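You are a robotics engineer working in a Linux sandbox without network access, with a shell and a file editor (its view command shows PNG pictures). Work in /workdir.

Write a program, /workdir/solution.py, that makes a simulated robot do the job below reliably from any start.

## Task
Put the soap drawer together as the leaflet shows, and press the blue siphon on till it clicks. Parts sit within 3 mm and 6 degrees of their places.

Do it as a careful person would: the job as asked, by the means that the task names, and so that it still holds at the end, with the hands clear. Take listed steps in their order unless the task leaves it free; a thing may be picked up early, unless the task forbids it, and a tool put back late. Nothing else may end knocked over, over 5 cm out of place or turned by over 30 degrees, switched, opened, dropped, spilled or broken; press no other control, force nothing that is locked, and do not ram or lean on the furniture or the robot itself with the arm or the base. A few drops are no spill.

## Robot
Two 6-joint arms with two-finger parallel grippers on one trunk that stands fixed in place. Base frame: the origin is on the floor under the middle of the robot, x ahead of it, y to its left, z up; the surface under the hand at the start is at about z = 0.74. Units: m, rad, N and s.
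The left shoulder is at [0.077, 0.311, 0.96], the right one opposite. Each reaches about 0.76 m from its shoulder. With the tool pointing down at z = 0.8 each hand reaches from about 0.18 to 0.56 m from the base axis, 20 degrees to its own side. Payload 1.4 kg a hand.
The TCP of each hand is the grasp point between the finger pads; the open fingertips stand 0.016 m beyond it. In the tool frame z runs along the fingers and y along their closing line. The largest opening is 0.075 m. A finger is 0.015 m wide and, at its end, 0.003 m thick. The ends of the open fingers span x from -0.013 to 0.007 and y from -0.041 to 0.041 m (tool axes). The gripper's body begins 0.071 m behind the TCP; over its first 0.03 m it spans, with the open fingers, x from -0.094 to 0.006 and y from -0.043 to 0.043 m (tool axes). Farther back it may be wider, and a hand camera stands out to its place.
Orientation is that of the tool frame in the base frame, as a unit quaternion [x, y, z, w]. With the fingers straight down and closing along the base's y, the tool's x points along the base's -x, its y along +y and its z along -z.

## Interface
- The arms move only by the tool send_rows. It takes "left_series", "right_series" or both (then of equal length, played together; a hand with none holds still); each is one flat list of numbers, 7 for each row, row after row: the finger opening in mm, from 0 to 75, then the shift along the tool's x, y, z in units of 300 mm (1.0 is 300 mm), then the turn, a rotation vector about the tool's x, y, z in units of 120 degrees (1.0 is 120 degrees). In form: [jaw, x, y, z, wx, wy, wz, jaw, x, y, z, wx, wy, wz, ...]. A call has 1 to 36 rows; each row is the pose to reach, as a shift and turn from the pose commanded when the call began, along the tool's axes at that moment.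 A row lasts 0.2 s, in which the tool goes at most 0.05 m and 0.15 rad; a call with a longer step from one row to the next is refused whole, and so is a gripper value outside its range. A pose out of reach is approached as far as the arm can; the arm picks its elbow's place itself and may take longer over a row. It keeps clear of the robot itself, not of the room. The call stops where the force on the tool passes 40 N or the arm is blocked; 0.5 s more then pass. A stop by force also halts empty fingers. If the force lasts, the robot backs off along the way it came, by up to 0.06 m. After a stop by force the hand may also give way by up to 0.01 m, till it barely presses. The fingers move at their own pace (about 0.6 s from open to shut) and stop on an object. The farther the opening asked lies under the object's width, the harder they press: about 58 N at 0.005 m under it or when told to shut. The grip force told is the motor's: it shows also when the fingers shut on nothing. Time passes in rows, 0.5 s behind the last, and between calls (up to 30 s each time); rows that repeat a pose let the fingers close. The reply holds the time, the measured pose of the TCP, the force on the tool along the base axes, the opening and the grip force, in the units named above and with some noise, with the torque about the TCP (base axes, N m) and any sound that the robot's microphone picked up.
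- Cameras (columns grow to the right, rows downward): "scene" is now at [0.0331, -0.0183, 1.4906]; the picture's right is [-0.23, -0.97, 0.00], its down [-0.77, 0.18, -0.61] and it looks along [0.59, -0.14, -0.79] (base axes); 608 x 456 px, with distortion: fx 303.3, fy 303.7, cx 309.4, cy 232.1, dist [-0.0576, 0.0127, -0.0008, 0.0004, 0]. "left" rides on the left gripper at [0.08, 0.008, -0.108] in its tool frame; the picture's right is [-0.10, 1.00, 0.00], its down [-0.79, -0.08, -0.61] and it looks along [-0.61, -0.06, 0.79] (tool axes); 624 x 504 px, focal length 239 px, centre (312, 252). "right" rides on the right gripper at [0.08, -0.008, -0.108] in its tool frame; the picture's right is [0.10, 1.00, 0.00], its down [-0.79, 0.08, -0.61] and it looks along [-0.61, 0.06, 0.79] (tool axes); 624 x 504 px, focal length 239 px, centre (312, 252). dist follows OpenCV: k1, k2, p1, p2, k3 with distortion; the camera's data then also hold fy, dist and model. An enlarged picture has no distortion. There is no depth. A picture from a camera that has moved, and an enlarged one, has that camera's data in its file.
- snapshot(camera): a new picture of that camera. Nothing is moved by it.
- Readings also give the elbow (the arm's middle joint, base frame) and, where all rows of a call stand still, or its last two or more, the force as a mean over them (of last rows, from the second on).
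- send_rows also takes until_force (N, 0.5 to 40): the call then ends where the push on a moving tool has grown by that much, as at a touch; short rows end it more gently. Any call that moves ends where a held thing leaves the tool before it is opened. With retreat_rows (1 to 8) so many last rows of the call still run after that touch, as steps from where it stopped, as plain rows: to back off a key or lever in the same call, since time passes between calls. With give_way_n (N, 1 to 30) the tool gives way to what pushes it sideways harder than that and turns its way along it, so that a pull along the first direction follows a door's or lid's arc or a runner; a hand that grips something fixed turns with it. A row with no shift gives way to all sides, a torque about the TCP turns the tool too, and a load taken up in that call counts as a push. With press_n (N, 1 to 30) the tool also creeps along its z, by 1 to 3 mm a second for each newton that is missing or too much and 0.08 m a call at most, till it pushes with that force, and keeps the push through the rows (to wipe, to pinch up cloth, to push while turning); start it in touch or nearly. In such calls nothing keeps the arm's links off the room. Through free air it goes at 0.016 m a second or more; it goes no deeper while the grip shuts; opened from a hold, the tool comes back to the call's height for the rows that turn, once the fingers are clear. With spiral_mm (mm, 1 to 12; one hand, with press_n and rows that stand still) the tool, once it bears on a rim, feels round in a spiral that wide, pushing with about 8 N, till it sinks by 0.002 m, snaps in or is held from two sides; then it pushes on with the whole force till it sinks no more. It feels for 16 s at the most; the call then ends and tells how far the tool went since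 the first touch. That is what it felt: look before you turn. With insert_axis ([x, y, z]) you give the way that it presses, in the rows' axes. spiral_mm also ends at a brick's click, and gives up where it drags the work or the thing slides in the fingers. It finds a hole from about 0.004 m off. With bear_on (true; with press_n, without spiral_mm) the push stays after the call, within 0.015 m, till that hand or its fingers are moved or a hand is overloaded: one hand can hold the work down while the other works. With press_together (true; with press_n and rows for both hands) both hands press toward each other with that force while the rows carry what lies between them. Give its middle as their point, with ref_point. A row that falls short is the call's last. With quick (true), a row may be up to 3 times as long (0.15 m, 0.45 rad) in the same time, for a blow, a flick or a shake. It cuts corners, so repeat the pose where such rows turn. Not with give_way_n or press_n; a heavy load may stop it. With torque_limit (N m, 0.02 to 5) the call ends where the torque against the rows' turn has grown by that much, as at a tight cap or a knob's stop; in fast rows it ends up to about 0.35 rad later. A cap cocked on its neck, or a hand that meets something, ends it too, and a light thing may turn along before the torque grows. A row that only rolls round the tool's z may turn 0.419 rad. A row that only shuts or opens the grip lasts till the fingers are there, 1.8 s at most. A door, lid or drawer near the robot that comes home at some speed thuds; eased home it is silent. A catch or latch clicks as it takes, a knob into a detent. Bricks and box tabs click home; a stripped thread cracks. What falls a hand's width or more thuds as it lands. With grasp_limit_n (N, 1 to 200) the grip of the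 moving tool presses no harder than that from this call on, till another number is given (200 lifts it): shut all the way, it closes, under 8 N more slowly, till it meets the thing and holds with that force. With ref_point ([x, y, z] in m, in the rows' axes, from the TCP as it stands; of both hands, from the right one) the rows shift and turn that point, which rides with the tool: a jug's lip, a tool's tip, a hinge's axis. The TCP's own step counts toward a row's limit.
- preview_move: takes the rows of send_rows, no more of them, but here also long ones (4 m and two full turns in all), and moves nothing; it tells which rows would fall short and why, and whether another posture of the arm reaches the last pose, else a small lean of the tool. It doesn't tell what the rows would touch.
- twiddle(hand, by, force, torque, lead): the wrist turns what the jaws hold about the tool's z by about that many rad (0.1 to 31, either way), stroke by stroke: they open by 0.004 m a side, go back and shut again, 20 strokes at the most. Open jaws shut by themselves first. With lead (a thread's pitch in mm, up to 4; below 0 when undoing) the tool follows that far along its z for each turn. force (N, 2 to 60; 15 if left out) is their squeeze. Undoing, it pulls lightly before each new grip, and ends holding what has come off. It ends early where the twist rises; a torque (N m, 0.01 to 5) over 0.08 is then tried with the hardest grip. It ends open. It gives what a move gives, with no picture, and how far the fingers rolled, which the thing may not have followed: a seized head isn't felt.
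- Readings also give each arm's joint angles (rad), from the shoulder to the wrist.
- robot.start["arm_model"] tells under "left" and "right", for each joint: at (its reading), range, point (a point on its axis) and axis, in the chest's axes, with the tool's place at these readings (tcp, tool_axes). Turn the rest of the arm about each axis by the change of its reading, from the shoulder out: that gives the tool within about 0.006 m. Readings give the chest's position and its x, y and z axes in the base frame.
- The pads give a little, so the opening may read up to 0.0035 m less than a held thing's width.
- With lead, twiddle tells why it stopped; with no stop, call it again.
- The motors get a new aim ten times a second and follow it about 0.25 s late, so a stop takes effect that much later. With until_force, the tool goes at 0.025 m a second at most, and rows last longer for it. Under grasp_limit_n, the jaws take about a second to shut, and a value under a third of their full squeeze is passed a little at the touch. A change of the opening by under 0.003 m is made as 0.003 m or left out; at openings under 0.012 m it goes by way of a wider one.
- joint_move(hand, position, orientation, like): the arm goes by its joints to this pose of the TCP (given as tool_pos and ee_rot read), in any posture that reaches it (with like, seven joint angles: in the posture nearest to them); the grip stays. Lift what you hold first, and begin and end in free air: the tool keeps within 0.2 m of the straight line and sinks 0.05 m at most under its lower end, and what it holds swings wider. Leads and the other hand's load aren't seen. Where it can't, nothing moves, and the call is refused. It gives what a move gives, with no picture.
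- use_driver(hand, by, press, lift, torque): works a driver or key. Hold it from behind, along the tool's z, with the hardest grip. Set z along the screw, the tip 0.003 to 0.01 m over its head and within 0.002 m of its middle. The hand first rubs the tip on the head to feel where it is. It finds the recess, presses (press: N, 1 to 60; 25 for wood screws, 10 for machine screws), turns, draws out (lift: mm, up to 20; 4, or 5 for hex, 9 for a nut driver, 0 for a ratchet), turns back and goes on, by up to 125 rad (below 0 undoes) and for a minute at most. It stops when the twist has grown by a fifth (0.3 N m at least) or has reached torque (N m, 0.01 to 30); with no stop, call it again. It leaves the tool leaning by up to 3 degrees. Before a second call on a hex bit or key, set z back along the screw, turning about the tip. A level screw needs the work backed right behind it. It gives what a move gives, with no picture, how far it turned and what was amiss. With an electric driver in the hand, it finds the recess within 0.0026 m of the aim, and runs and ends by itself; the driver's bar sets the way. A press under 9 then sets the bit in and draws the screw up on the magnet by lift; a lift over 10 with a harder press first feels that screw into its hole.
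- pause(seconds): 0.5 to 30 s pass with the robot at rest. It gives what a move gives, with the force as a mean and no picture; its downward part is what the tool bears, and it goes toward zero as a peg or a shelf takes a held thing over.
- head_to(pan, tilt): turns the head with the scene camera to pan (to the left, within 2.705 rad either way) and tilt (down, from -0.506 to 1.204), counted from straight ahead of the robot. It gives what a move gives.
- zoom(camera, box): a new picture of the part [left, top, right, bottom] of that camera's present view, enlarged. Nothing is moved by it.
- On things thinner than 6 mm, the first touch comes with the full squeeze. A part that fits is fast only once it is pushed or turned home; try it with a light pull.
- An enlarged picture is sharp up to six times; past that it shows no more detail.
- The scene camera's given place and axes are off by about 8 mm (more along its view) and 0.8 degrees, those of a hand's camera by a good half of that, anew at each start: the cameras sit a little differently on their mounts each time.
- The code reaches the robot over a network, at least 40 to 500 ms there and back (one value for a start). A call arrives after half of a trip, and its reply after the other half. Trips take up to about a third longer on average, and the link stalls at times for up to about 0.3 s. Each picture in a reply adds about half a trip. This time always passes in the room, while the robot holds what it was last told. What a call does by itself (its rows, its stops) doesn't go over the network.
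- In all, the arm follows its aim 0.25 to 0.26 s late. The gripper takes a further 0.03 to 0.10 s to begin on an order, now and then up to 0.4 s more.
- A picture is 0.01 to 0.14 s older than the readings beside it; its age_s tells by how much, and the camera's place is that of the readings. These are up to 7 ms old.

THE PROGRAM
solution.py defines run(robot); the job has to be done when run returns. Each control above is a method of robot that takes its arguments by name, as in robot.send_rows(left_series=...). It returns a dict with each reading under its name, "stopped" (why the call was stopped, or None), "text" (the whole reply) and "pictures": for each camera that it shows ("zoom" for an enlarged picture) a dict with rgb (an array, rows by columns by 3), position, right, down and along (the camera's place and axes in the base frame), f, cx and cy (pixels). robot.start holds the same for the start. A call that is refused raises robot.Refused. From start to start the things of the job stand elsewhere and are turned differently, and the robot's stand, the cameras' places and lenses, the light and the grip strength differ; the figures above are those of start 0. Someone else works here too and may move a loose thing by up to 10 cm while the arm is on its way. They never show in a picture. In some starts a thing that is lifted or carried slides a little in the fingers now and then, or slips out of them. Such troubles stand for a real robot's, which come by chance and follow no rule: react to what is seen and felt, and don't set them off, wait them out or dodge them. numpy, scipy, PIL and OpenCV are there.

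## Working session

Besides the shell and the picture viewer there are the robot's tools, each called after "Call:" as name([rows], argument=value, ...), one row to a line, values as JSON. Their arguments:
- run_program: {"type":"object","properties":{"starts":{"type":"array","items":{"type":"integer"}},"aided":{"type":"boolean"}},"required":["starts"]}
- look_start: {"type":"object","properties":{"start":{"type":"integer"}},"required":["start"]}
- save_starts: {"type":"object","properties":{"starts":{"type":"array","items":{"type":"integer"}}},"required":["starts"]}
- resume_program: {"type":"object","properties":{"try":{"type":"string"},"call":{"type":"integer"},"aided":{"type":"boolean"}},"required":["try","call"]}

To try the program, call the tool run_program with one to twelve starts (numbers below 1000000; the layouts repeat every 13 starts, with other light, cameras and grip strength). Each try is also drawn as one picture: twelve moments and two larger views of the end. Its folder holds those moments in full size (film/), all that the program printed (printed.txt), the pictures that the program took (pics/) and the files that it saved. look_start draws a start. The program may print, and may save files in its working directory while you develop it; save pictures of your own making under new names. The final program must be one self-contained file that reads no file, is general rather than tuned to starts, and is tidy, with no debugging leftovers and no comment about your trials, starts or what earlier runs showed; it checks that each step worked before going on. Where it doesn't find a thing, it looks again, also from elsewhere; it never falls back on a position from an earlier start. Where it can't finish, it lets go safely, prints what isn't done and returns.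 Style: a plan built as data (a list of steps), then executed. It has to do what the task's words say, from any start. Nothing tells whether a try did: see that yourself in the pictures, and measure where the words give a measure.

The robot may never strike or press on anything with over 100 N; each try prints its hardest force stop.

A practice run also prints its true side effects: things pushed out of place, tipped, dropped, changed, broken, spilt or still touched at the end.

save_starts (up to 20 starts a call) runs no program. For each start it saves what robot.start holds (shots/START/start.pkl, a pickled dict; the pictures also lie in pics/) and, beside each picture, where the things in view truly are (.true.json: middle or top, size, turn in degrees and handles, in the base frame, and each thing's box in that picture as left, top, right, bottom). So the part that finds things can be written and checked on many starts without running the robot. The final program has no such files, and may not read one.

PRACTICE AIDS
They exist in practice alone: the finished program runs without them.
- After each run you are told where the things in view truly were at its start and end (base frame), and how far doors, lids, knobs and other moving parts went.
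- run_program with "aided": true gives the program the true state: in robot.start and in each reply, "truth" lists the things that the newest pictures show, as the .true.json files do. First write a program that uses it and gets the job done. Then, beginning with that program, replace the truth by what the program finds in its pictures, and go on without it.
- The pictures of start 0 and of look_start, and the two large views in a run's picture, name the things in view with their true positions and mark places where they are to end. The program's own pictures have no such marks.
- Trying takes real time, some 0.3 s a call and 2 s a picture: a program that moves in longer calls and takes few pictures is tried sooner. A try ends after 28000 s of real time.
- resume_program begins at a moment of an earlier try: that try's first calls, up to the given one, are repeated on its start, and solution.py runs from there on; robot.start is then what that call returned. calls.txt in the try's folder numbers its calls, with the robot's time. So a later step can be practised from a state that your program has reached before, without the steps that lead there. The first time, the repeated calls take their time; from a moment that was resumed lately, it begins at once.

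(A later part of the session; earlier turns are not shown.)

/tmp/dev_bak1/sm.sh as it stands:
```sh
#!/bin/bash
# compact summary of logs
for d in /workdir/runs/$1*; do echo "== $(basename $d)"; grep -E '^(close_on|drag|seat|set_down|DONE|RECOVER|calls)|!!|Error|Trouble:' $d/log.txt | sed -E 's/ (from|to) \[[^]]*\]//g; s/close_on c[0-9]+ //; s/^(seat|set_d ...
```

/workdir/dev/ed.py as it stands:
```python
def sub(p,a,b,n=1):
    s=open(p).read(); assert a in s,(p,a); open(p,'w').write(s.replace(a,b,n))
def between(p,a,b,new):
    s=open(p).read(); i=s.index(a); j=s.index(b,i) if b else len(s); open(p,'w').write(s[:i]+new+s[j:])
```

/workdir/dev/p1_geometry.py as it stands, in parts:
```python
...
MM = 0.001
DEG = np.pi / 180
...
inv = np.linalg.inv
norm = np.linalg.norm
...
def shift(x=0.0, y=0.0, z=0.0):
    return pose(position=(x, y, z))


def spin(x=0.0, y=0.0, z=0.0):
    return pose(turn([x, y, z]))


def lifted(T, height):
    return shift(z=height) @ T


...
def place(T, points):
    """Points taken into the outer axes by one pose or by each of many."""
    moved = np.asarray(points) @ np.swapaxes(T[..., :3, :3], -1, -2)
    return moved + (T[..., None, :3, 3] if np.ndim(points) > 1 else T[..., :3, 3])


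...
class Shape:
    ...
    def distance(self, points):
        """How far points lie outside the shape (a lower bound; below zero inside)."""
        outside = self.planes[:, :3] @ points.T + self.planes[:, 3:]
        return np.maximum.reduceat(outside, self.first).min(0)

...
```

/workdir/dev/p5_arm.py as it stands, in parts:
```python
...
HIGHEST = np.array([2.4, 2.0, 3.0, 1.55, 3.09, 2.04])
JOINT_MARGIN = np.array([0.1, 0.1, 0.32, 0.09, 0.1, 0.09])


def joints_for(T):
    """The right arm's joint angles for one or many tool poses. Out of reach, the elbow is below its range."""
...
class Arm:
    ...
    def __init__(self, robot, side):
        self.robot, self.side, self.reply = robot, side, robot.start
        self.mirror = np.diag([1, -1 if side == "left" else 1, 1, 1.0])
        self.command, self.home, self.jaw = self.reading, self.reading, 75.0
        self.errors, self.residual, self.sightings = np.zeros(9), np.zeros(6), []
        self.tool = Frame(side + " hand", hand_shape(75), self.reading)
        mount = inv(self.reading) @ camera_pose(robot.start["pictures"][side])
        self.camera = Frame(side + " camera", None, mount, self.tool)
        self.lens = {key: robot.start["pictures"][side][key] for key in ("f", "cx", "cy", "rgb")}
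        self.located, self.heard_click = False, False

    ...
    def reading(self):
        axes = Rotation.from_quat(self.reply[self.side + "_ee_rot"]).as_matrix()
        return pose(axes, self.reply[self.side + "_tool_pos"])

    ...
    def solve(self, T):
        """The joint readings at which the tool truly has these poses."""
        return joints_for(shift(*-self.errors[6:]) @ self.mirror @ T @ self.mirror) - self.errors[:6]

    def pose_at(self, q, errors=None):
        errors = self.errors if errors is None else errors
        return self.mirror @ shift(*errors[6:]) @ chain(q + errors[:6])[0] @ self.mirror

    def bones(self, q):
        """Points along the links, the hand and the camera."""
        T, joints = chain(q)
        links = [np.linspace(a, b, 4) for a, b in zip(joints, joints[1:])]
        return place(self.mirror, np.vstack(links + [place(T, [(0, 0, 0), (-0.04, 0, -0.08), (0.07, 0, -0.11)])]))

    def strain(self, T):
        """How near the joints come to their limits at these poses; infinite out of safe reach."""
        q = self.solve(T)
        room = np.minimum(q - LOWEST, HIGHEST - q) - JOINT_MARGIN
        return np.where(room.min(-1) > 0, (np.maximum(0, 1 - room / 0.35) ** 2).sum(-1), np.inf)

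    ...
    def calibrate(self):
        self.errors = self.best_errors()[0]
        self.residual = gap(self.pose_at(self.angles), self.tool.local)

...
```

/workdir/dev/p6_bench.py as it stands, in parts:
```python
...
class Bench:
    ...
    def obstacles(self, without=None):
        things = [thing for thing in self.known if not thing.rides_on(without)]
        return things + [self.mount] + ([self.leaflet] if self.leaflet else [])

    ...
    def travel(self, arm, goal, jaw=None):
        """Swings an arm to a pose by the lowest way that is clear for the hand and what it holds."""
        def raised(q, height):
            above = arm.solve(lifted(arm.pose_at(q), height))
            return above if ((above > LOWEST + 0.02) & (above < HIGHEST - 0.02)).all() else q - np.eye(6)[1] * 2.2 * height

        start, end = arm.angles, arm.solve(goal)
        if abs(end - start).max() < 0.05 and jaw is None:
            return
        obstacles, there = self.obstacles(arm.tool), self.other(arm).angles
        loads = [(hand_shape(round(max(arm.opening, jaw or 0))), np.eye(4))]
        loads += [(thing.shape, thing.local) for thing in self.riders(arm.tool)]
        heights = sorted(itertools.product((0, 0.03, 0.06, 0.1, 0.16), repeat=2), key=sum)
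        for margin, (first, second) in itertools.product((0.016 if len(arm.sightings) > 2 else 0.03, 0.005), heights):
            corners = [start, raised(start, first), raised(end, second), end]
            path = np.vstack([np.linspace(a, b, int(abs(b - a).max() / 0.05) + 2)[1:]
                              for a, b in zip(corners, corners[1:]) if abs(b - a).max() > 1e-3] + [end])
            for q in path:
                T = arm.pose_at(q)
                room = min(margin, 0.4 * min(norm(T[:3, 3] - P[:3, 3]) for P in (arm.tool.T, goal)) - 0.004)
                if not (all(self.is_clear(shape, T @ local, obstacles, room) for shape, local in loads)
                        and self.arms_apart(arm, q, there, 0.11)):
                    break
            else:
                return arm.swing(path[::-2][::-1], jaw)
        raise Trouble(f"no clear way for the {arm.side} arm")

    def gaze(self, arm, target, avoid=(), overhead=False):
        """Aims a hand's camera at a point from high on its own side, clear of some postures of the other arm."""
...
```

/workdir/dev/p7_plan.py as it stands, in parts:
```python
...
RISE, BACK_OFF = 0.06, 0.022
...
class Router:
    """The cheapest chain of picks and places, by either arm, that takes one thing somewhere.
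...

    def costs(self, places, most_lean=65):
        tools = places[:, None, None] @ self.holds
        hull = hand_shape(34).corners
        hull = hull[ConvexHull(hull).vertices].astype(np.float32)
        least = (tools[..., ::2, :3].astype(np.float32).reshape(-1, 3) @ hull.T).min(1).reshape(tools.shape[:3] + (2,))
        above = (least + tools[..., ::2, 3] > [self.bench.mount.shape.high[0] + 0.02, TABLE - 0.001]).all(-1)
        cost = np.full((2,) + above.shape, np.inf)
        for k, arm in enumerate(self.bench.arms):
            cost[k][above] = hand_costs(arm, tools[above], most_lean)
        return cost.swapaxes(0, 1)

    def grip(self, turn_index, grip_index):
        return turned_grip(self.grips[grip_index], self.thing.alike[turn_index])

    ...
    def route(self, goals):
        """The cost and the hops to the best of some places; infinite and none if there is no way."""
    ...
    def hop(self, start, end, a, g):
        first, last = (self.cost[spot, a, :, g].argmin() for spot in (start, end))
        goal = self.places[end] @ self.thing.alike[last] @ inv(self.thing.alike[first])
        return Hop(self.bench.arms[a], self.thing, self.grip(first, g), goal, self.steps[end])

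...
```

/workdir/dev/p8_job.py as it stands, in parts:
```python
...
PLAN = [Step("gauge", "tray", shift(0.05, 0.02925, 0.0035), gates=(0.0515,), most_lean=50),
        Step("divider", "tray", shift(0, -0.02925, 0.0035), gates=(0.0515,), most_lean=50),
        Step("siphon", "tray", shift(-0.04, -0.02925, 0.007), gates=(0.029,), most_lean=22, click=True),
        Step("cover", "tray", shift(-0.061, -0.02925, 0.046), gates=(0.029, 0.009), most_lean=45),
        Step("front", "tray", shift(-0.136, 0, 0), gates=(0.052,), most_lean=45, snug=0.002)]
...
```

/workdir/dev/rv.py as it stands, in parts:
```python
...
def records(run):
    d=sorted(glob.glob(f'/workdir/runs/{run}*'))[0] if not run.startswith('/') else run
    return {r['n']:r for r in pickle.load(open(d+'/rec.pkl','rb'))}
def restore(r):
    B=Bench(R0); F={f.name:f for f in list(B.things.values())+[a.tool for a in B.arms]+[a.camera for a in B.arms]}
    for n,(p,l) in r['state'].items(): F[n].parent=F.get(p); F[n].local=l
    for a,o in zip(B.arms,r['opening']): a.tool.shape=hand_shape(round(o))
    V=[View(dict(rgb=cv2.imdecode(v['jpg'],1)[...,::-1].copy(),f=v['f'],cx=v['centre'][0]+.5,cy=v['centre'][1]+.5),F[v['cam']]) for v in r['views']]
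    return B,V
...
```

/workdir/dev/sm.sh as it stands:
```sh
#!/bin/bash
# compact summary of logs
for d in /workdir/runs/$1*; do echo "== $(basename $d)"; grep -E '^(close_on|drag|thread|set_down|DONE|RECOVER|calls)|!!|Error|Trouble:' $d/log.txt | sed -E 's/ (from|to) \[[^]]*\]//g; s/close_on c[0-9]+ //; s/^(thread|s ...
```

```bash
cd /workdir/dev; cat t24.py; cat t13.py; cat tools.py; ./sm.sh 025_start11 | cut -c1-1500; ./sm.sh 025_start102 | cut -c1-1500; ./sm.sh 026 | cut -c1-2500; ls /workdir/runs/026*; free -m
```

```text
from rv import *
import resource,time
R=records('025_start101'); B,V=restore(R[2]); print(resource.getrusage(0).ru_maxrss//1024)
for st in PLAN:
    t=time.time(); r=Router(B,B.things[st.part],st); print(st.part,r.cost.shape,resource.getrusage(0).ru_maxrss//1024,round(time.time()-t,1))
plan_tray(B,PLAN,[],False); print(resource.getrusage(0).ru_maxrss//1024)
# offline planning on true layouts
from tools import *
g=load('p1_geometry.py','p2_models.py','p3_vision.py','p4_things.py','p5_arm.py','p6_bench.py','p7_plan.py'); globals().update(g)
from t3 import truth_pose
STEPS=load(*sorted(p.split('/')[-1] for p in glob.glob('p[1-8]_*.py')))['PLAN']
#[Step('gauge',shift(.05,.02925,.003),(.052,),50,False),Step('divider',shift(0,-.02925,.003),(.052,),50,False),Step('siphon',shift(-.04,-.02925,.004),(.032,),22,True),Step('cover',shift(-.061,-.02925,.0455),(.027,.0095),45,False),Step('front',shift(-.1354,0,0),(.05,),45,False)]
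class R: start=pickle.load(open('../shots/0/start.pkl','rb'))
def desc(h):
    T=h.thing.T@h.grip.take; U=h.goal@h.grip.hold; l=lambda T:int(np.arccos(min(1,-T[2,2]))/DEG)
    return f"{h.thing.name[:2]}/{h.arm.side[0]}({l(T)}>{l(U)})"+('' if np.allclose(h.grip.take,h.grip.hold) else 'S')+('' if h.thing.name in('gauge','divider') else f"@{h.goal[0,3]:.2f},{h.goal[1,3]:.2f}")
def simulate(B):
    out=[]
    def do(h): out.append(desc(h)); h.thing.parent=None; h.thing.local=h.goal
    for i,st in enumerate(STEPS):
        th=B.things[st.part]
        for it in range(8):
            c,hops=Router(B,th,st).route([-1])
            P=plan_tray(B,STEPS[i:],STEPS[:i],not hops) if (i==0 or c>12) else None
            if P:
                hop,way,inw=P
                if inw:
                    hs=plan_clearing(B,inw[0],way,[s for s in STEPS if s.part==inw[0].name][0])
                    if not hs: return out+['NOCLEAR '+inw[0].name]
                    out.append('clear:')
                    for h in hs: do(h)
                else: out.append('%.0fcm %.0fdeg'%(norm(gap(B.tray.T,hop.goal)[:3])*100,gap(B.tray.T,hop.goal)[5]/DEG)); do(hop)
                continue
            if not hops: return out+['STUCK '+st.part]
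            for h in hops: do(h)
            th.attach(B.tray); out.append('[%.1f]'%c); break
        else: return out+['LOOP']
    return out
if __name__=='__main__':
  for s in range(26,39):
    D=pickle.load(open(f'../runs/{13 if s<38 else 12:03d}_start{s}/data.pkl','rb')); B=Bench(R); t=time.time()
    for n,th in B.things.items():
        T=truth_pose(n,D['truth'])
        if n in('gauge','divider'): th.local=inv(B.things['block'].T)@T
        else: th.local=T
    B.leaflet=Frame('leaflet',Shape([(np.vstack([box((790,860),(-300,300),[740]),box((860,930),(-300,300),[1000])]),WHITE)]),np.eye(4))
    o=simulate(B); print(s%13,'%.0fs'%(time.time()-t),' '.join(o),flush=True)
import pickle,sys,time,glob
import numpy as np,cv2
sys.path.insert(0,'/workdir')
from mont import mont
np.set_printoptions(precision=4,suppress=True,linewidth=200)
def load(*parts):
    g={}
    exec(''.join(open('/workdir/dev/'+p).read() for p in parts),g); return g
def campose(p):
    from scipy.spatial.transform import Rotation
    T=np.eye(4);T[:3,:3]=Rotation.from_matrix(np.c_[p['right'],p['down'],p['along']]).as_matrix();T[:3,3]=p['position'];return T
def overlay(g,view,sel,bodies,scale=1,gamma=.8):
    im=cv2.resize(np.clip((view.rgb/255.)**gamma*255,0,255).astype(np.uint8),None,fx=scale,fy=scale,interpolation=cv2.INTER_CUBIC)
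    for b in sel:
        p=g['Probe'](view,b,bodies,5,count=1200)
        for u,a in zip(p.pixels,p.agreement()):
            cv2.circle(im,tuple(int(round(x)) for x in ((u+.5)*scale-.5)*8),6,(0,255,0) if a>.4 else (255,0,0),-1,cv2.LINE_AA,3)
    return im
def ortho(g,views,org,ax,ay,xr,yr,res,occl,q=50,front=None):
    """views: list of (View, body Frame, [bodies]); plane in body mm"""
    xs=np.arange(xr[0],xr[1],res)+res/2; ys=np.arange(yr[1],yr[0],-res)-res/2
    P=(np.array(org)+xs[None,:,None]*np.array(ax)+ys[:,None,None]*np.array(ay))*1e-3
    st=[]
    for v,b,bodies in views:
        eye=v.camera.T[:3,3]; e=g['place'](np.linalg.inv(b.T),eye); d=g['unit'](e-P.mean((0,1)))
        if front is not None and d@front<.3: continue
        W=g['place'](b.T,P); px=v.pixels(W); im=v.read(px)
        sub=W[::6,::6].reshape(-1,3); dep,_,_=g['render'](v,v.pixels(sub),bodies)
        vis=(dep>np.linalg.norm(sub-eye,axis=1)-occl).reshape(W[::6,::6].shape[:2]).astype(np.uint8)
        vis=cv2.resize(vis,P.shape[1::-1],interpolation=cv2.INTER_NEAREST)>0
        im[~(vis&v.inside(px,1))]=np.nan; st.append(im/np.percentile(v.rgb,97)*220)
    import warnings; warnings.simplefilter('ignore')
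    im=np.nan_to_num(np.nanmean(st,0)); 
    lo,hi=np.percentile(im[im>0],[.5,99.8]); im=np.clip((im-lo)/(hi-lo)*255,0,255).astype(np.uint8).copy()
    for x in range(int(np.ceil(xr[0])),int(xr[1])+1):
        u=int((x-xr[0])/res); cv2.line(im,(u,0),(u,14 if x%5==0 else 6),(255,255,0),1)
        if x%5==0: im[::6,min(u,im.shape[1]-1)]=(255,0,0)
        if x%10==0: cv2.putText(im,str(x),(u+2,26),0,.45,(0,255,255),1)
    for y in range(int(np.ceil(yr[0])),int(yr[1])+1):
        u=int((yr[1]-y)/res); cv2.line(im,(0,u),(14 if y%5==0 else 6,u),(255,255,0),1)
        if y%5==0: im[min(u,im.shape[0]-1),::6]=(255,0,0)
        if y%10==0: cv2.putText(im,str(y),(15,u-2),0,.45,(0,255,255),1)
    return im
== 025_start11
t11 front/left:0>0 w14;set_down@35;t78 siphon/right:44>45 w18;set_down@68;drag c87 t131 tray/left:25>24 w6;t131 tray/left:25>24 w6;t178 gauge/right:10>10 w3 tray;thread@122; !! 123 t205 (right hand): the held thing left the tool;RECOVER it slipped out of the right hand;RECOVER the gauge is nowhere to be seen;RECOVER the gauge is nowhere to be seen;RECOVER the gauge is nowhere to be seen;RECOVER the gauge is nowhere to be seen;RECOVER the gauge is nowhere to be seen;RECOVER the gauge is nowhere to be seen;RECOVER the gauge is nowhere to be seen;RECOVER the gauge is nowhere to be seen;RECOVER the gauge is nowhere to be seen;RECOVER the gauge is nowhere to be seen;calls 704 real 1200 cpu 219;
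== 025_start102
t9 front/left:0>0 w14;set_down@35;t62 siphon/right:45>45 w18;set_down@70; !! 71 t91 (right hand): the held thing left the tool;RECOVER it slipped out of the right hand;drag c94 t109 tray/left:25>24 w6;t109 tray/left:25>24 w6;t147 gauge/right:10>10 w3 tray;thread@133; !! 134 t167 (right hand): the held thing left the tool;RECOVER it slipped out of the right hand;RECOVER the gauge is nowhere to be seen;RECOVER the gauge is nowhere to be seen;RECOVER the gauge is nowhere to be seen;RECOVER the gauge is nowhere to be seen;RECOVER the gauge is nowhere to be seen;RECOVER the gauge is nowhere to be seen;RECOVER the gauge is nowhere to be seen;RECOVER the gauge is nowhere to be seen;RECOVER the gauge is nowhere to be seen;RECOVER the gauge is nowhere to be seen;calls 825 real 1167 cpu 223;
== 026_start106
drag c22 t12 tray/right:0>0 w3;t12 tray/right:0>0 w3;t50 gauge/right:10>9 w3 tray;thread@59;DONE gauge [0.3 0.6];t98 divider/right:10>9 w3 tray;thread@112;RECOVER the divider does not thread in;thread@173;DONE divider [0.7 0.9];t209 siphon/right:30>29 w18;set_down@223;t251 siphon/right:34>55 w18;set_down@255; !! 257 t279 heard: thud | (right hand): the held thing left the tool;RECOVER it slipped out of the right hand;t295 siphon/left:33>55 w18;set_down@290; !! 291 t320 (left hand): the held thing left the tool;RECOVER it slipped out of the left hand;t339 siphon/left:33>55 w18;set_down@327;t381 siphon/left:0>0 w18 tray;thread@360; !! 377 t423 heard: snap;DONE siphon [0.3 0.5];t434 cover/left:10>9 w6 tray;thread@411;DONE cover [1.1 0.2];t487 front/left:29>30 w14 tray;thread@464; !! 465 t512 (left hand): the held thing left the tool;RECOVER it slipped out of the left hand;RECOVER no way to pick up the front;RECOVER no way to pick up the front;RECOVER no way to pick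 up the front;RECOVER no way to pick up the front;RECOVER no way to pick up the front;RECOVER no way to pick up the front;RECOVER no way to pick up the front;RECOVER no way to pick up the front;RECOVER no way to pick up the front;RECOVER no way to pick up the front;RECOVER no way to pick up the front;RECOVER no way to pick up the front;RECOVER no way to pick up the front;calls 532 real 781 cpu 153;
calls.txt
film
film.png
log.txt
pics
printed.txt
rec.pkl
solution.py
               total        used        free      shared  buff/cache   available
Mem:            3984         313        3729          13         131        3671
Swap:              0           0           0
```

```bash
cd /workdir/dev; grep -n -B12 -A8 '!! 134' ../runs/025_start102/log.txt | cut -c1-200; ls ../runs/025_start102/film | head -20; python rv.py 025_start102 29 30 31 32 -c 2 -s 0.6 -raw
```

```text
51-   send c107 l n2 jaw5.5 read-cmd[-0.3 0.4 -1.2 -0.0 -0.1 -0.1] F[ 2.2 -0.1  0.2]
52-   send c108 l n19 jaw5.5 read-cmd[0.9 4.4 -0.5 0.5 -0.0 0.7] F[ 2.9 -1.3  3.3]
53-   send c109 l n2 jaw19.6 read-cmd[0.2 3.2 -0.8 0.1 -0.1 0.2] F[ 0.1 -0.2  0.3]
54-  table#24 c118 known ['tr', 'bl', 'ga', 'di', 'co', 'fr', 'si']
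55-  look#25 c123 l tool[-0.7 1.2 -0.1 0.2 0.2 0.2] tr0.68/640 bl0.56/163 fr0.65/248
56-close_on c123 t147 gauge/right lean 10>10 w3 tray from [ 527. -183.  748.] to [459. -50. 743.]
57-  look#26 c126 r tool[-1.2 0.7 0.8 0.4 -0.6 -0.4] bl0.72/523 ga0.81/233
58-  look#27 c128 r tool[-0.0 0.2 0.1 -0.0 -0.1 0.0] bl0.76/320 ga0.76/187
59-  look#28 c130 r tool[0.0 -0.1 -0.1 -0.1 -0.0 0.0] bl0.74/320 ga0.76/197
60-   send c131 r n2 jaw2.1 read-cmd[0.0 0.2 0.0 -0.1 -0.2 -0.1] F[-0.5  0.2  0.7]
61-  look#29 c133 r tool[-0.8 0.4 -1.1 -0.0 0.0 0.2] bl0.75/299 ga0.83/145 slid[-0.1 0.0 0.2 0.2 0.2 0.2]
62-thread c133 t165 
63:   !! 134 t167 stopped in row 8 (right hand): the held thing left the tool
64-RECOVER it slipped out of the right hand
65-  table#30 c141 known ['tr', 'bl', 'di', 'co', 'fr', 'si']
66-  search gauge False 31
67-  table#32 c151 known ['tr', 'bl', 'di', 'co', 'fr', 'si']
68-  search gauge False 33
69-  table#34 c161 known ['tr', 'bl', 'di', 'co', 'fr', 'si']
70-  search gauge False 
71-  table#35 c171 known ['tr', 'bl', 'di', 'co', 'fr', 'si']
00_0s.png
01_29s.png
02_73s.png
03_99s.png
04_129s.png
05_190s.png
06_238s.png
07_330s.png
08_412s.png
09_510s.png
10_699s.png
11_741s.png
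```

View /tmp/a.png

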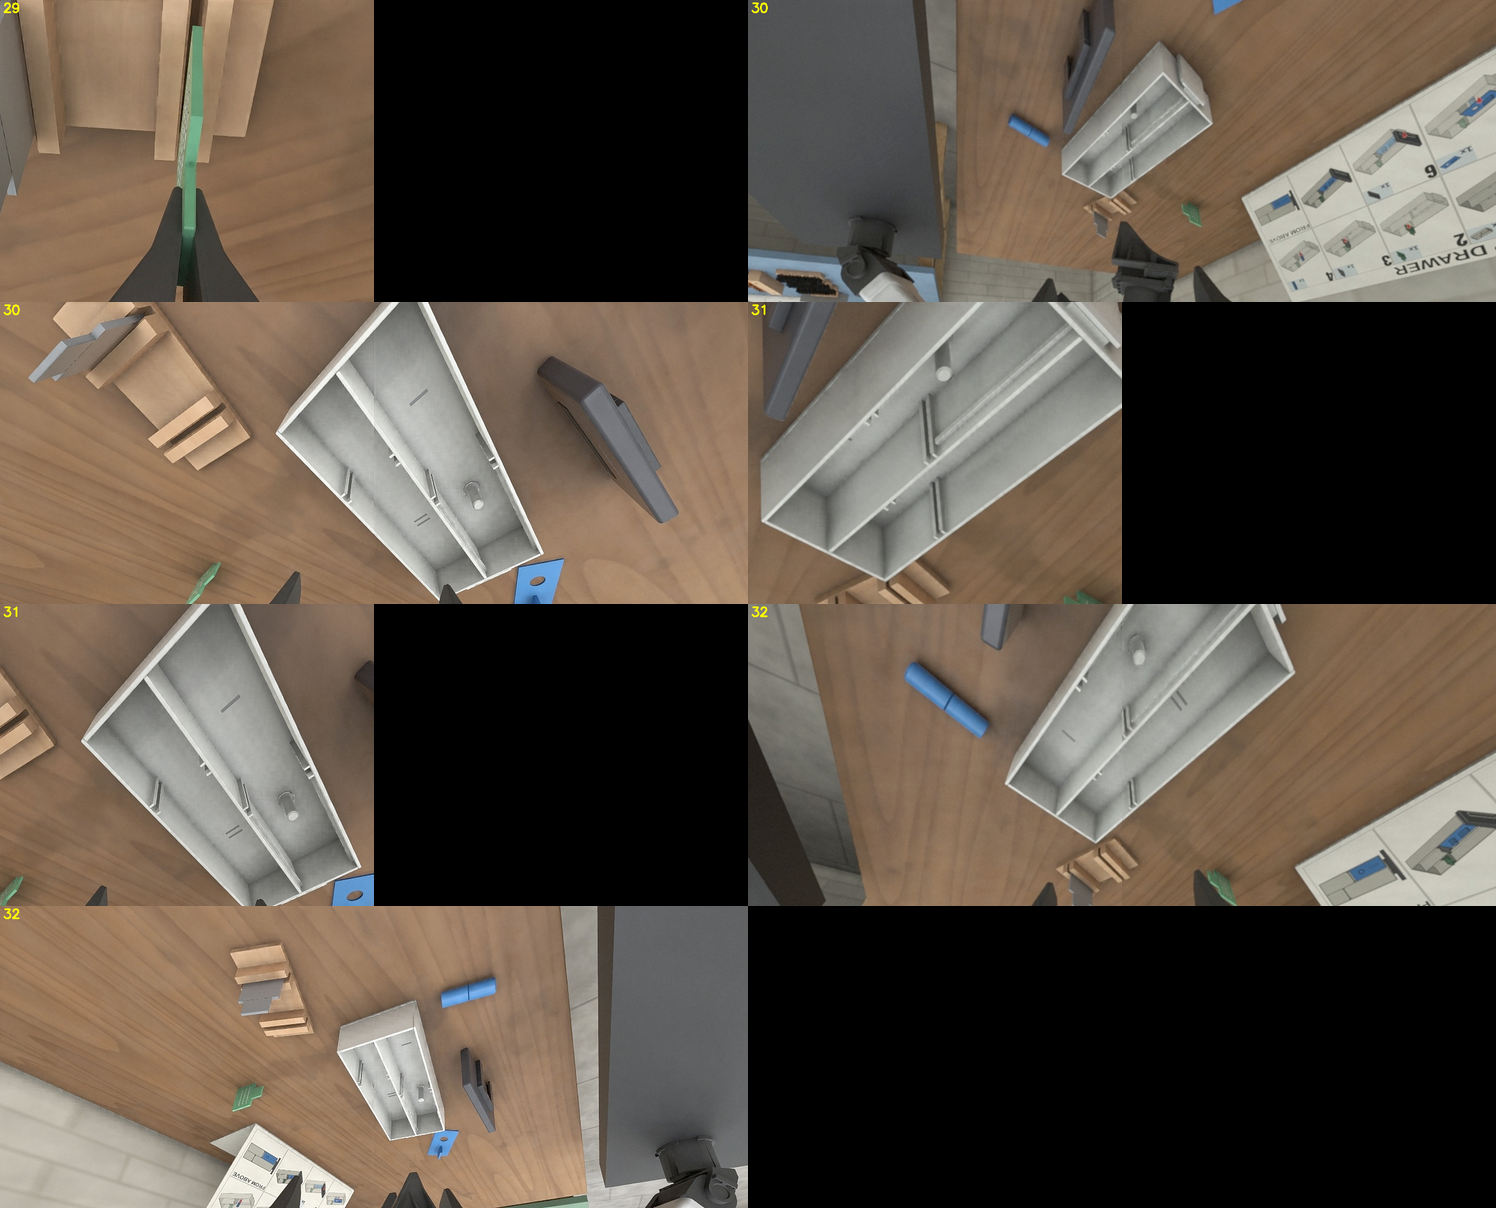

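```bash
cd /workdir/dev; grep -B9 -A1 '!! 123' ../runs/025_start11/log.txt | cut -c1-200; grep -E '^ *123' ../runs/025_start11/calls.txt | cut -c1-300;  grep -E '^ *134' ../runs/025_start102/calls.txt | cut -c1-300; cat ../runs/025_start11/printed.txt | tail -20 | cut -c1-400; grep -h '!!' ../runs/02[3-6]*/log.txt | grep 'left the tool' | cut -c1-100
```

```text
  table#22 c109 known ['tr', 'bl', 'ga', 'di', 'co', 'fr', 'si']
  look#23 c112 l tool[-0.5 0.8 1.7 0.1 0.1 0.2] tr0.82/640 bl0.68/149 fr0.75/276
close_on c112 t178 gauge/right lean 10>10 w3 tray from [ 528. -186.  748.] to [461. -51. 743.]
  look#24 c115 r tool[-1.9 0.9 -1.6 0.3 -0.5 -0.6] bl0.73/529 ga0.70/233
  look#25 c117 r tool[-0.0 0.2 0.2 -0.1 -0.1 0.0] bl0.76/320 ga0.59/238
  look#26 c119 r tool[-0.0 -0.0 0.2 -0.0 -0.0 -0.0] bl0.75/320 ga0.73/201
   send c120 r n2 jaw2.0 read-cmd[0.4 -0.3 0.1 0.3 -0.0 -0.1] F[-0.2  0.3  1.8]
  look#27 c122 r tool[-0.1 0.9 -1.0 -0.0 0.1 0.3] bl0.75/299 ga0.75/152 slid[-0.2 0.1 0.1 0.1 0.0 0.2]
thread c122 t202 
   !! 123 t205 stopped in row 8 (right hand): the held thing left the tool
RECOVER it slipped out of the right hand
123 205.1 s send_rows
134 166.9 s send_rows
gauge: it slipped out of the right hand
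solution.py:668: RuntimeWarning: overflow encountered in multiply
  away = cv2.distanceTransform((~patch & ~taken).astype(np.uint8), cv2.DIST_L2, 3) * 4
gauge: the gauge is nowhere to be seen
gauge: the gauge is nowhere to be seen
gauge: the gauge is nowhere to be seen
gauge: the gauge is nowhere to be seen
gauge: the gauge is nowhere to be seen
gauge: the gauge is nowhere to be seen
gauge: the gauge is nowhere to be seen
gauge: the gauge is nowhere to be seen
gauge: the gauge is nowhere to be seen
gauge: the gauge is nowhere to be seen
the gauge would not go in
not done: the gauge is not in its place
not done: the divider is not in its place
not done: the siphon is not in its place
not done: the cover is not in its place
not done: the front is not in its place
   !! 70 t79 stopped in row 4 (right hand): the held thing left the tool
   !! 158 t177 stopped in row 6 (right hand): the held thing left the tool
   !! 272 t379 stopped in row 3 (left hand): the held thing left the tool
   !! 46 t66 stopped in row 16 (left hand): the held thing left the tool
   !! 38 t53 stopped in row 12 (right hand): the held thing left the tool
   !! 160 t203 heard: thud | stopped in row 6 (left hand): the held thing left the tool
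   !! 325 t506 stopped in row 7 (left hand): the held thing left the tool
   !! 496 t774 stopped in row 3 (left hand): the held thing left the tool
   !! 71 t91 stopped in row 18 (right hand): the held thing left the tool
   !! 134 t167 stopped in row 8 (right hand): the held thing left the tool
   !! 221 t260 stopped in row 11 (right hand): the held thing left the tool
   !! 289 t345 stopped in row 7 (right hand): the held thing left the tool
   !! 320 t381 stopped in row 4 (right hand): the held thing left the tool
   !! 154 t190 stopped in row 7 (right hand): the held thing left the tool
   !! 187 t230 stopped in row 9 (right hand): the held thing left the tool
   !! 123 t205 stopped in row 8 (right hand): the held thing left the tool
   !! 257 t279 heard: thud | stopped in row 8 (right hand): the held thing left the tool
   !! 291 t320 stopped in row 6 (left hand): the held thing left the tool
   !! 465 t512 stopped in row 7 (left hand): the held thing left the tool
```

```bash
cd /workdir/dev; cat > t25.py <<'E'
from rv import *
R=records('025_start102'); r=R[29]; B,V=restore(r)
arm=B.arms[1]; th=B.things['gauge']
for a,rd in zip(B.arms,r['read']):
    a.reply=dict(a.reply); a.reply[a.side+'_ee_rot']=Rotation.from_matrix(rd[:3,:3]).as_quat(); a.reply[a.side+'_tool_pos']=rd[:3,3]; a.command=rd
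    a.sightings=[(a.angles,a.tool.local)]*3; a.calibrate()
arm.reply['right_opening']=.002
for t in B.known: print(t.name,(t.middle*1000).round(), np.degrees(np.arctan2(t.T[1,0],t.T[0,0])).round())
seat=PLAN[0].seat
def show(cmds,jaws,**k):
    for c in cmds:
        T=arm.pose_at(joints_for(c)); G=T@th.local; pts=place(G,th.shape.dots)
        print((T[:3,3]*1000).round(),np.degrees(joints_for(c)).round(),'yaw',np.degrees(np.arctan2(G[1,0],G[0,0])).round(),'bottom',(pts[:,2].min()*1000).round(),{o.name:round(o.shape.distance(place(inv(o.T),pts)).min()*1000) for o in B.obstacles(arm.tool) if o.name in('tray','block','divider')})
arm.send=show
for al in th.alike:
    goal=B.tray.T@shift(z=.0735)@seat@al@inv(th.local)
    print(arm.strain(goal))
    if np.isfinite(arm.strain(goal)): B.travel(arm,goal)
E
python t25.py; python rv.py 025_start11 28:1 30:1 -c 2 -s 0.6 -raw
```

```text
tray [444.  10. 767.] -104.0
block [ 514. -211.  753.] -118.0
gauge [ 526. -185.  809.] -118.0
divider [ 500. -238.  785.] -118.0
cover [471. 249. 752.] -127.0
front [325.  88. 779.] 180.0
siphon [292. -69. 749.] 72.0
0.5371814453498932
[ 519. -164.  856.] [15. 54. 53. 66. 98. 44.] yaw -116.0 bottom 788.0 {'tray': 37, 'block': 22, 'divider': 72}
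[ 513. -143.  872.] [17. 53. 52. 67. 98. 44.] yaw -114.0 bottom 803.0 {'tray': 23, 'block': 37, 'divider': 87}
[ 506. -122.  887.] [20. 52. 50. 69. 98. 45.] yaw -112.0 bottom 817.0 {'tray': 25, 'block': 51, 'divider': 101}
[ 496. -103.  902.] [23. 50. 50. 70. 98. 45.] yaw -110.0 bottom 832.0 {'tray': 37, 'block': 66, 'divider': 114}
[486. -83. 917.] [25. 49. 48. 72. 99. 46.] yaw -108.0 bottom 847.0 {'tray': 53, 'block': 81, 'divider': 126}
[474. -65. 932.] [28. 48. 48. 73. 99. 47.] yaw -106.0 bottom 862.0 {'tray': 68, 'block': 96, 'divider': 136}
[462. -47. 947.] [31. 47. 46. 75. 99. 47.] yaw -104.0 bottom 877.0 {'tray': 82, 'block': 111, 'divider': 146}
[461. -47. 926.] [31. 49. 46. 75. 99. 47.] yaw -104.0 bottom 857.0 {'tray': 62, 'block': 92, 'divider': 144}
[460. -48. 906.] [31. 52. 46. 75. 99. 47.] yaw -104.0 bottom 837.0 {'tray': 42, 'block': 82, 'divider': 142}
[458. -49. 885.] [31. 54. 46. 75. 99. 47.] yaw -104.0 bottom 817.0 {'tray': 22, 'block': 69, 'divider': 139}
[458. -49. 885.] [31. 54. 46. 75. 99. 47.] yaw -104.0 bottom 817.0 {'tray': 22, 'block': 69, 'divider': 139}
inf
```

View /tmp/a.png

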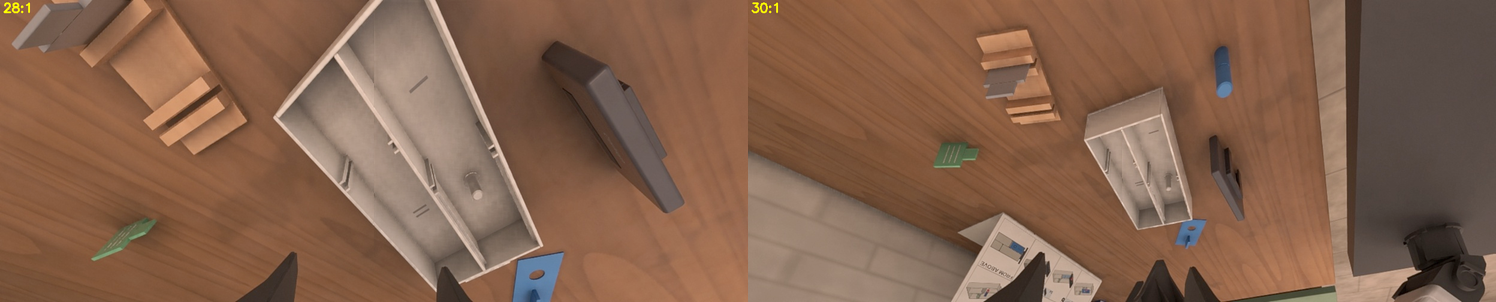

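```bash
cd /workdir/dev; grep -l 'no clear way' ../runs/02[4-6]*/log.txt; f=$(grep -l 'no clear way' ../runs/025*/log.txt | head -1); grep -m2 -B6 -A3 'no clear way' $f | cut -c1-180; cat /workdir/mont.py
```

```text
../runs/024_start2/log.txt
../runs/025_start10/log.txt
../runs/025_start101/log.txt
  table#68 c280 known ['tr', 'bl', 'ga', 'di', 'co', 'fr', 'si']
DONE siphon [0.2 0.1]
STEP cover
  table#69 c284 known ['tr', 'bl', 'ga', 'di', 'co', 'fr', 'si']
  look#70 c287 l tool[-0.7 0.2 -0.4 -0.2 -0.2 0.3] tr0.84/640 bl0.69/315 di0.40/79 si0.74/115
close_on c287 t432 cover/right lean 19>20 w6 tray from [348. 187. 740.] to [ 372. -101.  786.]
RECOVER no clear way for the right arm
  table#71 c293 known ['tr', 'bl', 'ga', 'di', 'co', 'fr', 'si']
  look#72 c296 l tool[-0.4 -0.2 -0.3 -0.1 -0.2 0.1] tr0.84/640 bl0.68/313 di0.42/76 co0.88/102 si0.75/113
close_on c296 t432 cover/right lean 19>20 w6 tray from [348. 187. 740.] to [ 373. -101.  786.]
RECOVER no clear way for the right arm
  table#73 c302 known ['tr', 'bl', 'ga', 'di', 'co', 'fr', 'si']
  look#74 c305 l tool[-0.2 -0.0 -0.1 -0.2 -0.0 0.3] tr0.85/640 bl0.67/320 di0.43/81 co0.87/102 si0.78/114
close_on c305 t432 cover/right lean 19>20 w6 tray from [348. 187. 740.] to [ 373. -101.  786.]
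import sys
from PIL import Image
def mont(files,out,cols=2,scale=1.0):
    ims=[Image.open(f).convert('RGB') if isinstance(f,str) else Image.fromarray(f) for f in files]
    ims=[i.resize((int(i.width*scale),int(i.height*scale)),Image.LANCZOS) for i in ims]
    w=max(i.width for i in ims);h=max(i.height for i in ims)
    rows=(len(ims)+cols-1)//cols
    M=Image.new('RGB',(w*cols,h*rows))
    for k,i in enumerate(ims): M.paste(i,((k%cols)*w,(k//cols)*h))
    M.save(out)
if __name__=='__main__':
    mont(sys.argv[4:],sys.argv[1],int(sys.argv[2]),float(sys.argv[3]))
```

```bash
cd /workdir/dev; cat > sim.py <<'E'
# restore a bench with arms at their recorded readings, for offline planning
from rv import *
def full(run,n):
    r=records(run)[n]; B,V=restore(r)
    for a,rd,o in zip(B.arms,r['read'],r['opening']):
        a.reply=dict(a.reply); a.reply[a.side+'_ee_rot']=Rotation.from_matrix(rd[:3,:3]).as_quat(); a.reply[a.side+'_tool_pos']=rd[:3,3]; a.command=rd
        a.reply[a.side+'_opening']=o*MM
        a.sightings=[(a.angles,a.tool.local)]*3; a.calibrate(); a.located=True
    return B,V
def desc(h):
    l=lambda T:int(np.arccos(min(1,-T[2,2]))/DEG)
    return f"{h.thing.name}/{h.arm.side} lean {l(h.thing.T@h.grip.take)}>{l(h.goal@h.grip.hold)} w{h.grip.width:.0f} to {(h.goal[:3,3]/MM).round()}"
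E
cat > t26.py <<'E'
from sim import *
B,V=full('025_start101',70); c,h=Router(B,B.things['cover'],PLAN[3]).route([-1]); h=h[0]; print(c,desc(h))
L,Rr=B.arms; print('left',L.tool.T[:3,3],'right',Rr.tool.T[:3,3])
q=Rr.solve(lifted(h.thing.T@h.grip.take,RISE))
for s in np.linspace(0,1,6):
    qq=Rr.angles+(q-Rr.angles)*s; print(np.degrees(qq).round(),norm(Rr.bones(qq)[:,None]-L.bones(L.angles),axis=2).min())
print(L.home[:3,3])
E
python t26.py
```

```text
0.18365112358250674 cover/right lean 9>10 w6 to [372. -94. 786.]
left [0.323  0.2603 1.1259] right [ 0.3192 -0.2626  1.1231]
[  2.  -9.  78.  81.  75. -34.] 0.5212278388574424
[ 12.   3.  75.  75.  78. -24.] 0.4705746162971906
[ 22.  16.  72.  69.  82. -13.] 0.4054625597515938
[32. 28. 69. 64. 86. -3.] 0.33387657398572745
[42. 40. 66. 58. 90.  7.] 0.2575956609063751
[52. 52. 63. 52. 94. 18.] 0.185708835498508
[0.2585 0.4669 0.9685]
```

```bash
cd /workdir/dev; cat >> t26.py <<'E'
Rr.send=lambda c,j,**k:print('sent',len(c))
for t in B.known: print(t.name,(t.middle*1000).round(), np.degrees(np.arctan2(t.T[1,0],t.T[0,0])).round())
seen=set()
for m in range(6):
  B.mishaps=m; c,h=Router(B,B.things['cover'],PLAN[3]).route([-1]); h=h[0]; print(desc(h))
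  try: B.travel(Rr,lifted(h.thing.T@h.grip.take,RISE),h.grip.opening)
  except Trouble as e: print(e)
E
python t26.py | tail -19; grep -E '^close_on.*cover|no clear' ../runs/025_start101/log.txt | cut -c1-100 | tail -12
```

```text
tray [406. -39. 767.] 31.0
block [ 399. -298.  753.] -113.0
gauge [438.  13. 781.] -149.0
divider [425. -62. 781.] -149.0
cover [369.  95. 752.] 29.0
front [544. 213. 779.] 52.0
siphon [390. -83. 781.] 106.0
cover/right lean 9>10 w6 to [372. -94. 786.]
sent 21
cover/right lean 9>10 w6 to [372. -94. 786.]
sent 21
cover/right lean 19>20 w6 to [372. -94. 786.]
sent 20
cover/right lean 9>10 w6 to [372. -94. 786.]
sent 21
cover/right lean 19>20 w6 to [372. -94. 786.]
sent 20
cover/right lean 19>20 w6 to [372. -94. 786.]
sent 20
close_on c25 t11 cover/left lean 0>0 w6 from [410.  -1. 740.] to [370.  90. 740.]
close_on c282 t403 cover/right lean 9>10 w6 tray from [369.  94. 740.] to [372. -94. 786.]
RECOVER no clear way for the right arm
close_on c291 t403 cover/right lean 9>10 w6 tray from [369.  95. 740.] to [373. -94. 786.]
RECOVER no clear way for the right arm
close_on c300 t403 cover/right lean 19>20 w6 tray from [369.  94. 740.] to [373. -94. 786.]
```

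```bash
cd /workdir/dev; sed -i 's/025_start101/025_start10\//' t26.py; sed -i "s#'025_start10/'#'/workdir/runs/025_start10'#" t26.py; python t26.py | head -24 | cut -c1-100; grep -m1 -B4  'no clear way' ../runs/025_start101/log.txt | cut -c1-100
```

```text
0.8281444680890974 cover/right lean 19>20 w6 to [ 373. -101.  786.]
left [0.3143 0.1089 0.9701] right [ 0.3192 -0.2596  1.1256]
[  3. -10.  79.  81.  76. -31.] 0.38109553985416095
[ 15.   4.  73.  75.  81. -20.] 0.31350876538473815
[27. 18. 66. 69. 85. -9.] 0.22826142137185418
[38. 32. 60. 62. 90.  3.] 0.14125183989859486
[50. 47. 54. 56. 95. 14.] 0.05162046037565616
[ 61.  61.  47.  50. 100.  25.] 0.04794459395948333
[0.2585 0.4669 0.9685]
tray [407. -47. 767.] 30.0
block [ 403. -299.  753.] -113.0
gauge [439.   6. 781.] -150.0
divider [425. -69. 781.] -149.0
cover [348. 187. 752.] 31.0
front [540. 214. 779.] 53.0
siphon [391. -90. 781.] 105.0
cover/right lean 19>20 w6 to [ 373. -101.  786.]
no clear way for the right arm
cover/right lean 19>20 w6 to [ 373. -101.  786.]
no clear way for the right arm
cover/right lean 19>20 w6 to [ 373. -101.  786.]
no clear way for the right arm
cover/right lean 19>20 w6 to [ 373. -101.  786.]
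no clear way for the right arm
STEP cover
  table#71 c279 known ['tr', 'bl', 'ga', 'di', 'co', 'fr', 'si']
  look#72 c282 l tool[-0.3 1.8 -0.0 0.1 -0.4 -0.1] tr0.84/640 bl0.69/286 di0.41/92 co0.87/356 si0.79
close_on c282 t403 cover/right lean 9>10 w6 tray from [369.  94. 740.] to [372. -94. 786.]
RECOVER no clear way for the right arm
```

```bash
cd /workdir/dev; cat > t26.py <<'E'
from sim import *
for n in (68,69,70,71,72):
    B,V=full('/workdir/runs/025_start10',n); L,Rr=B.arms; print(n,'left',L.tool.T[:3,3],L.reading[:3,3],L.camera.T[:3,3],'right',Rr.tool.T[:3,3])
B,V=full('/workdir/runs/025_start10',69); L,Rr=B.arms
c,h=Router(B,B.things['cover'],PLAN[3]).route([-1]); hop=h[0]
tools = np.array([hop.thing.T @ hop.grip.take, hop.goal @ hop.grip.hold])
ends = hop.arm.solve(np.vstack([tools, lifted(tools, RISE)]))
postures = np.vstack([ends, np.linspace(*ends[2:], 5)[1:-1]])
B.travel=lambda a,T,j=None:print(T[:3,3],[norm(a.bones(a.solve(T))[:,None]-Rr.bones(q),axis=2).min().round(2) for q in postures])
B.gaze(L,place(hop.goal, hop.thing.shape.middle), postures)
print(np.degrees(postures).round())
E
python t26.py
```

```text
68 left [0.3236 0.2584 1.1236] [0.3272 0.2529 1.1267] [0.2309 0.334  1.1761] right [ 0.3184 -0.2581  1.1238]
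69 left [0.3226 0.2596 1.1245] [0.3272 0.2529 1.1267] [0.2298 0.3353 1.1767] right [ 0.3191 -0.2594  1.1253]
70 left [0.3143 0.1089 0.9701] [0.3155 0.1029 0.9726] [0.236  0.1191 1.0741] right [ 0.3192 -0.2596  1.1256]
71 left [0.321  0.2604 1.1236] [0.3259 0.2544 1.1253] [0.2267 0.333  1.1774] right [ 0.3202 -0.2603  1.1241]
72 left [0.3129 0.1075 0.9713] [0.314  0.1021 0.9738] [0.235  0.1183 1.0756] right [ 0.3199 -0.2601  1.1254]
[0.2585 0.4669 0.9685] [np.float64(0.28), np.float64(0.51), np.float64(0.26), np.float64(0.51), np.float64(0.33), np.float64(0.4), np.float64(0.46)]
[[ 61.  65.  53.  40. 100.  25.]
 [ 32.  19. 124.  14.  91.  -2.]
 [ 61.  61.  47.  50. 100.  25.]
 [ 32.  11. 117.  27.  91.  -2.]
 [ 54.  48.  65.  45.  98.  18.]
 [ 47.  36.  82.  39.  95.  12.]
 [ 40.  24. 100.  33.  93.   5.]]
```

```bash
cd /workdir/dev; mkdir -p bak026; cp p*.py hook.py bak026/; cat > /tmp/e.py <<'E'
import sys; sys.path.insert(0,'/workdir/dev')
from ed import *
# parking pose
sub('p5_arm.py','''        self.command, self.home, self.jaw = self.reading, self.reading, 75.0
''','''        self.command, self.home, self.jaw = self.reading, self.mirror @ PARKED @ self.mirror, 75.0
''')
sub('p5_arm.py','''JOINT_MARGIN = np.array([0.1, 0.1, 0.32, 0.09, 0.1, 0.09])
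''','''JOINT_MARGIN = np.array([0.1, 0.1, 0.32, 0.09, 0.1, 0.09])
PARKED = shift(0.26, -0.46, 0.97) @ spin(y=np.pi)
''')
# lowest way
sub('p6_bench.py','''        heights = sorted(itertools.product((0, 0.03, 0.06, 0.1, 0.16), repeat=2), key=sum)
''','''        heights = sorted(itertools.product((0, 0.015, 0.03, 0.045, 0.07, 0.11, 0.16), repeat=2),
                         key=lambda h: max(arm.tool.T[2, 3] + h[0], goal[2, 3] + h[1]) + 0.2 * sum(h))
''')
# memory
sub('p7_plan.py','''    def costs(self, places, most_lean=65):
        tools = places[:, None, None] @ self.holds
''','''    def costs(self, places, most_lean=65):
        if len(places) > 100:
            return np.vstack([self.costs(places[k:k + 100], most_lean) for k in range(0, len(places), 100)])
        tools = places[:, None, None] @ self.holds
''')
E
python /tmp/e.py; python t24.py
```

```text
116
gauge (654, 2, 2, 82) 122 0.1
divider (654, 2, 2, 82) 124 0.1
siphon (847, 2, 24, 68) 199 0.6
cover (698, 2, 1, 56) 199 0.1
front (1034, 2, 1, 178) 199 0.2
245
```

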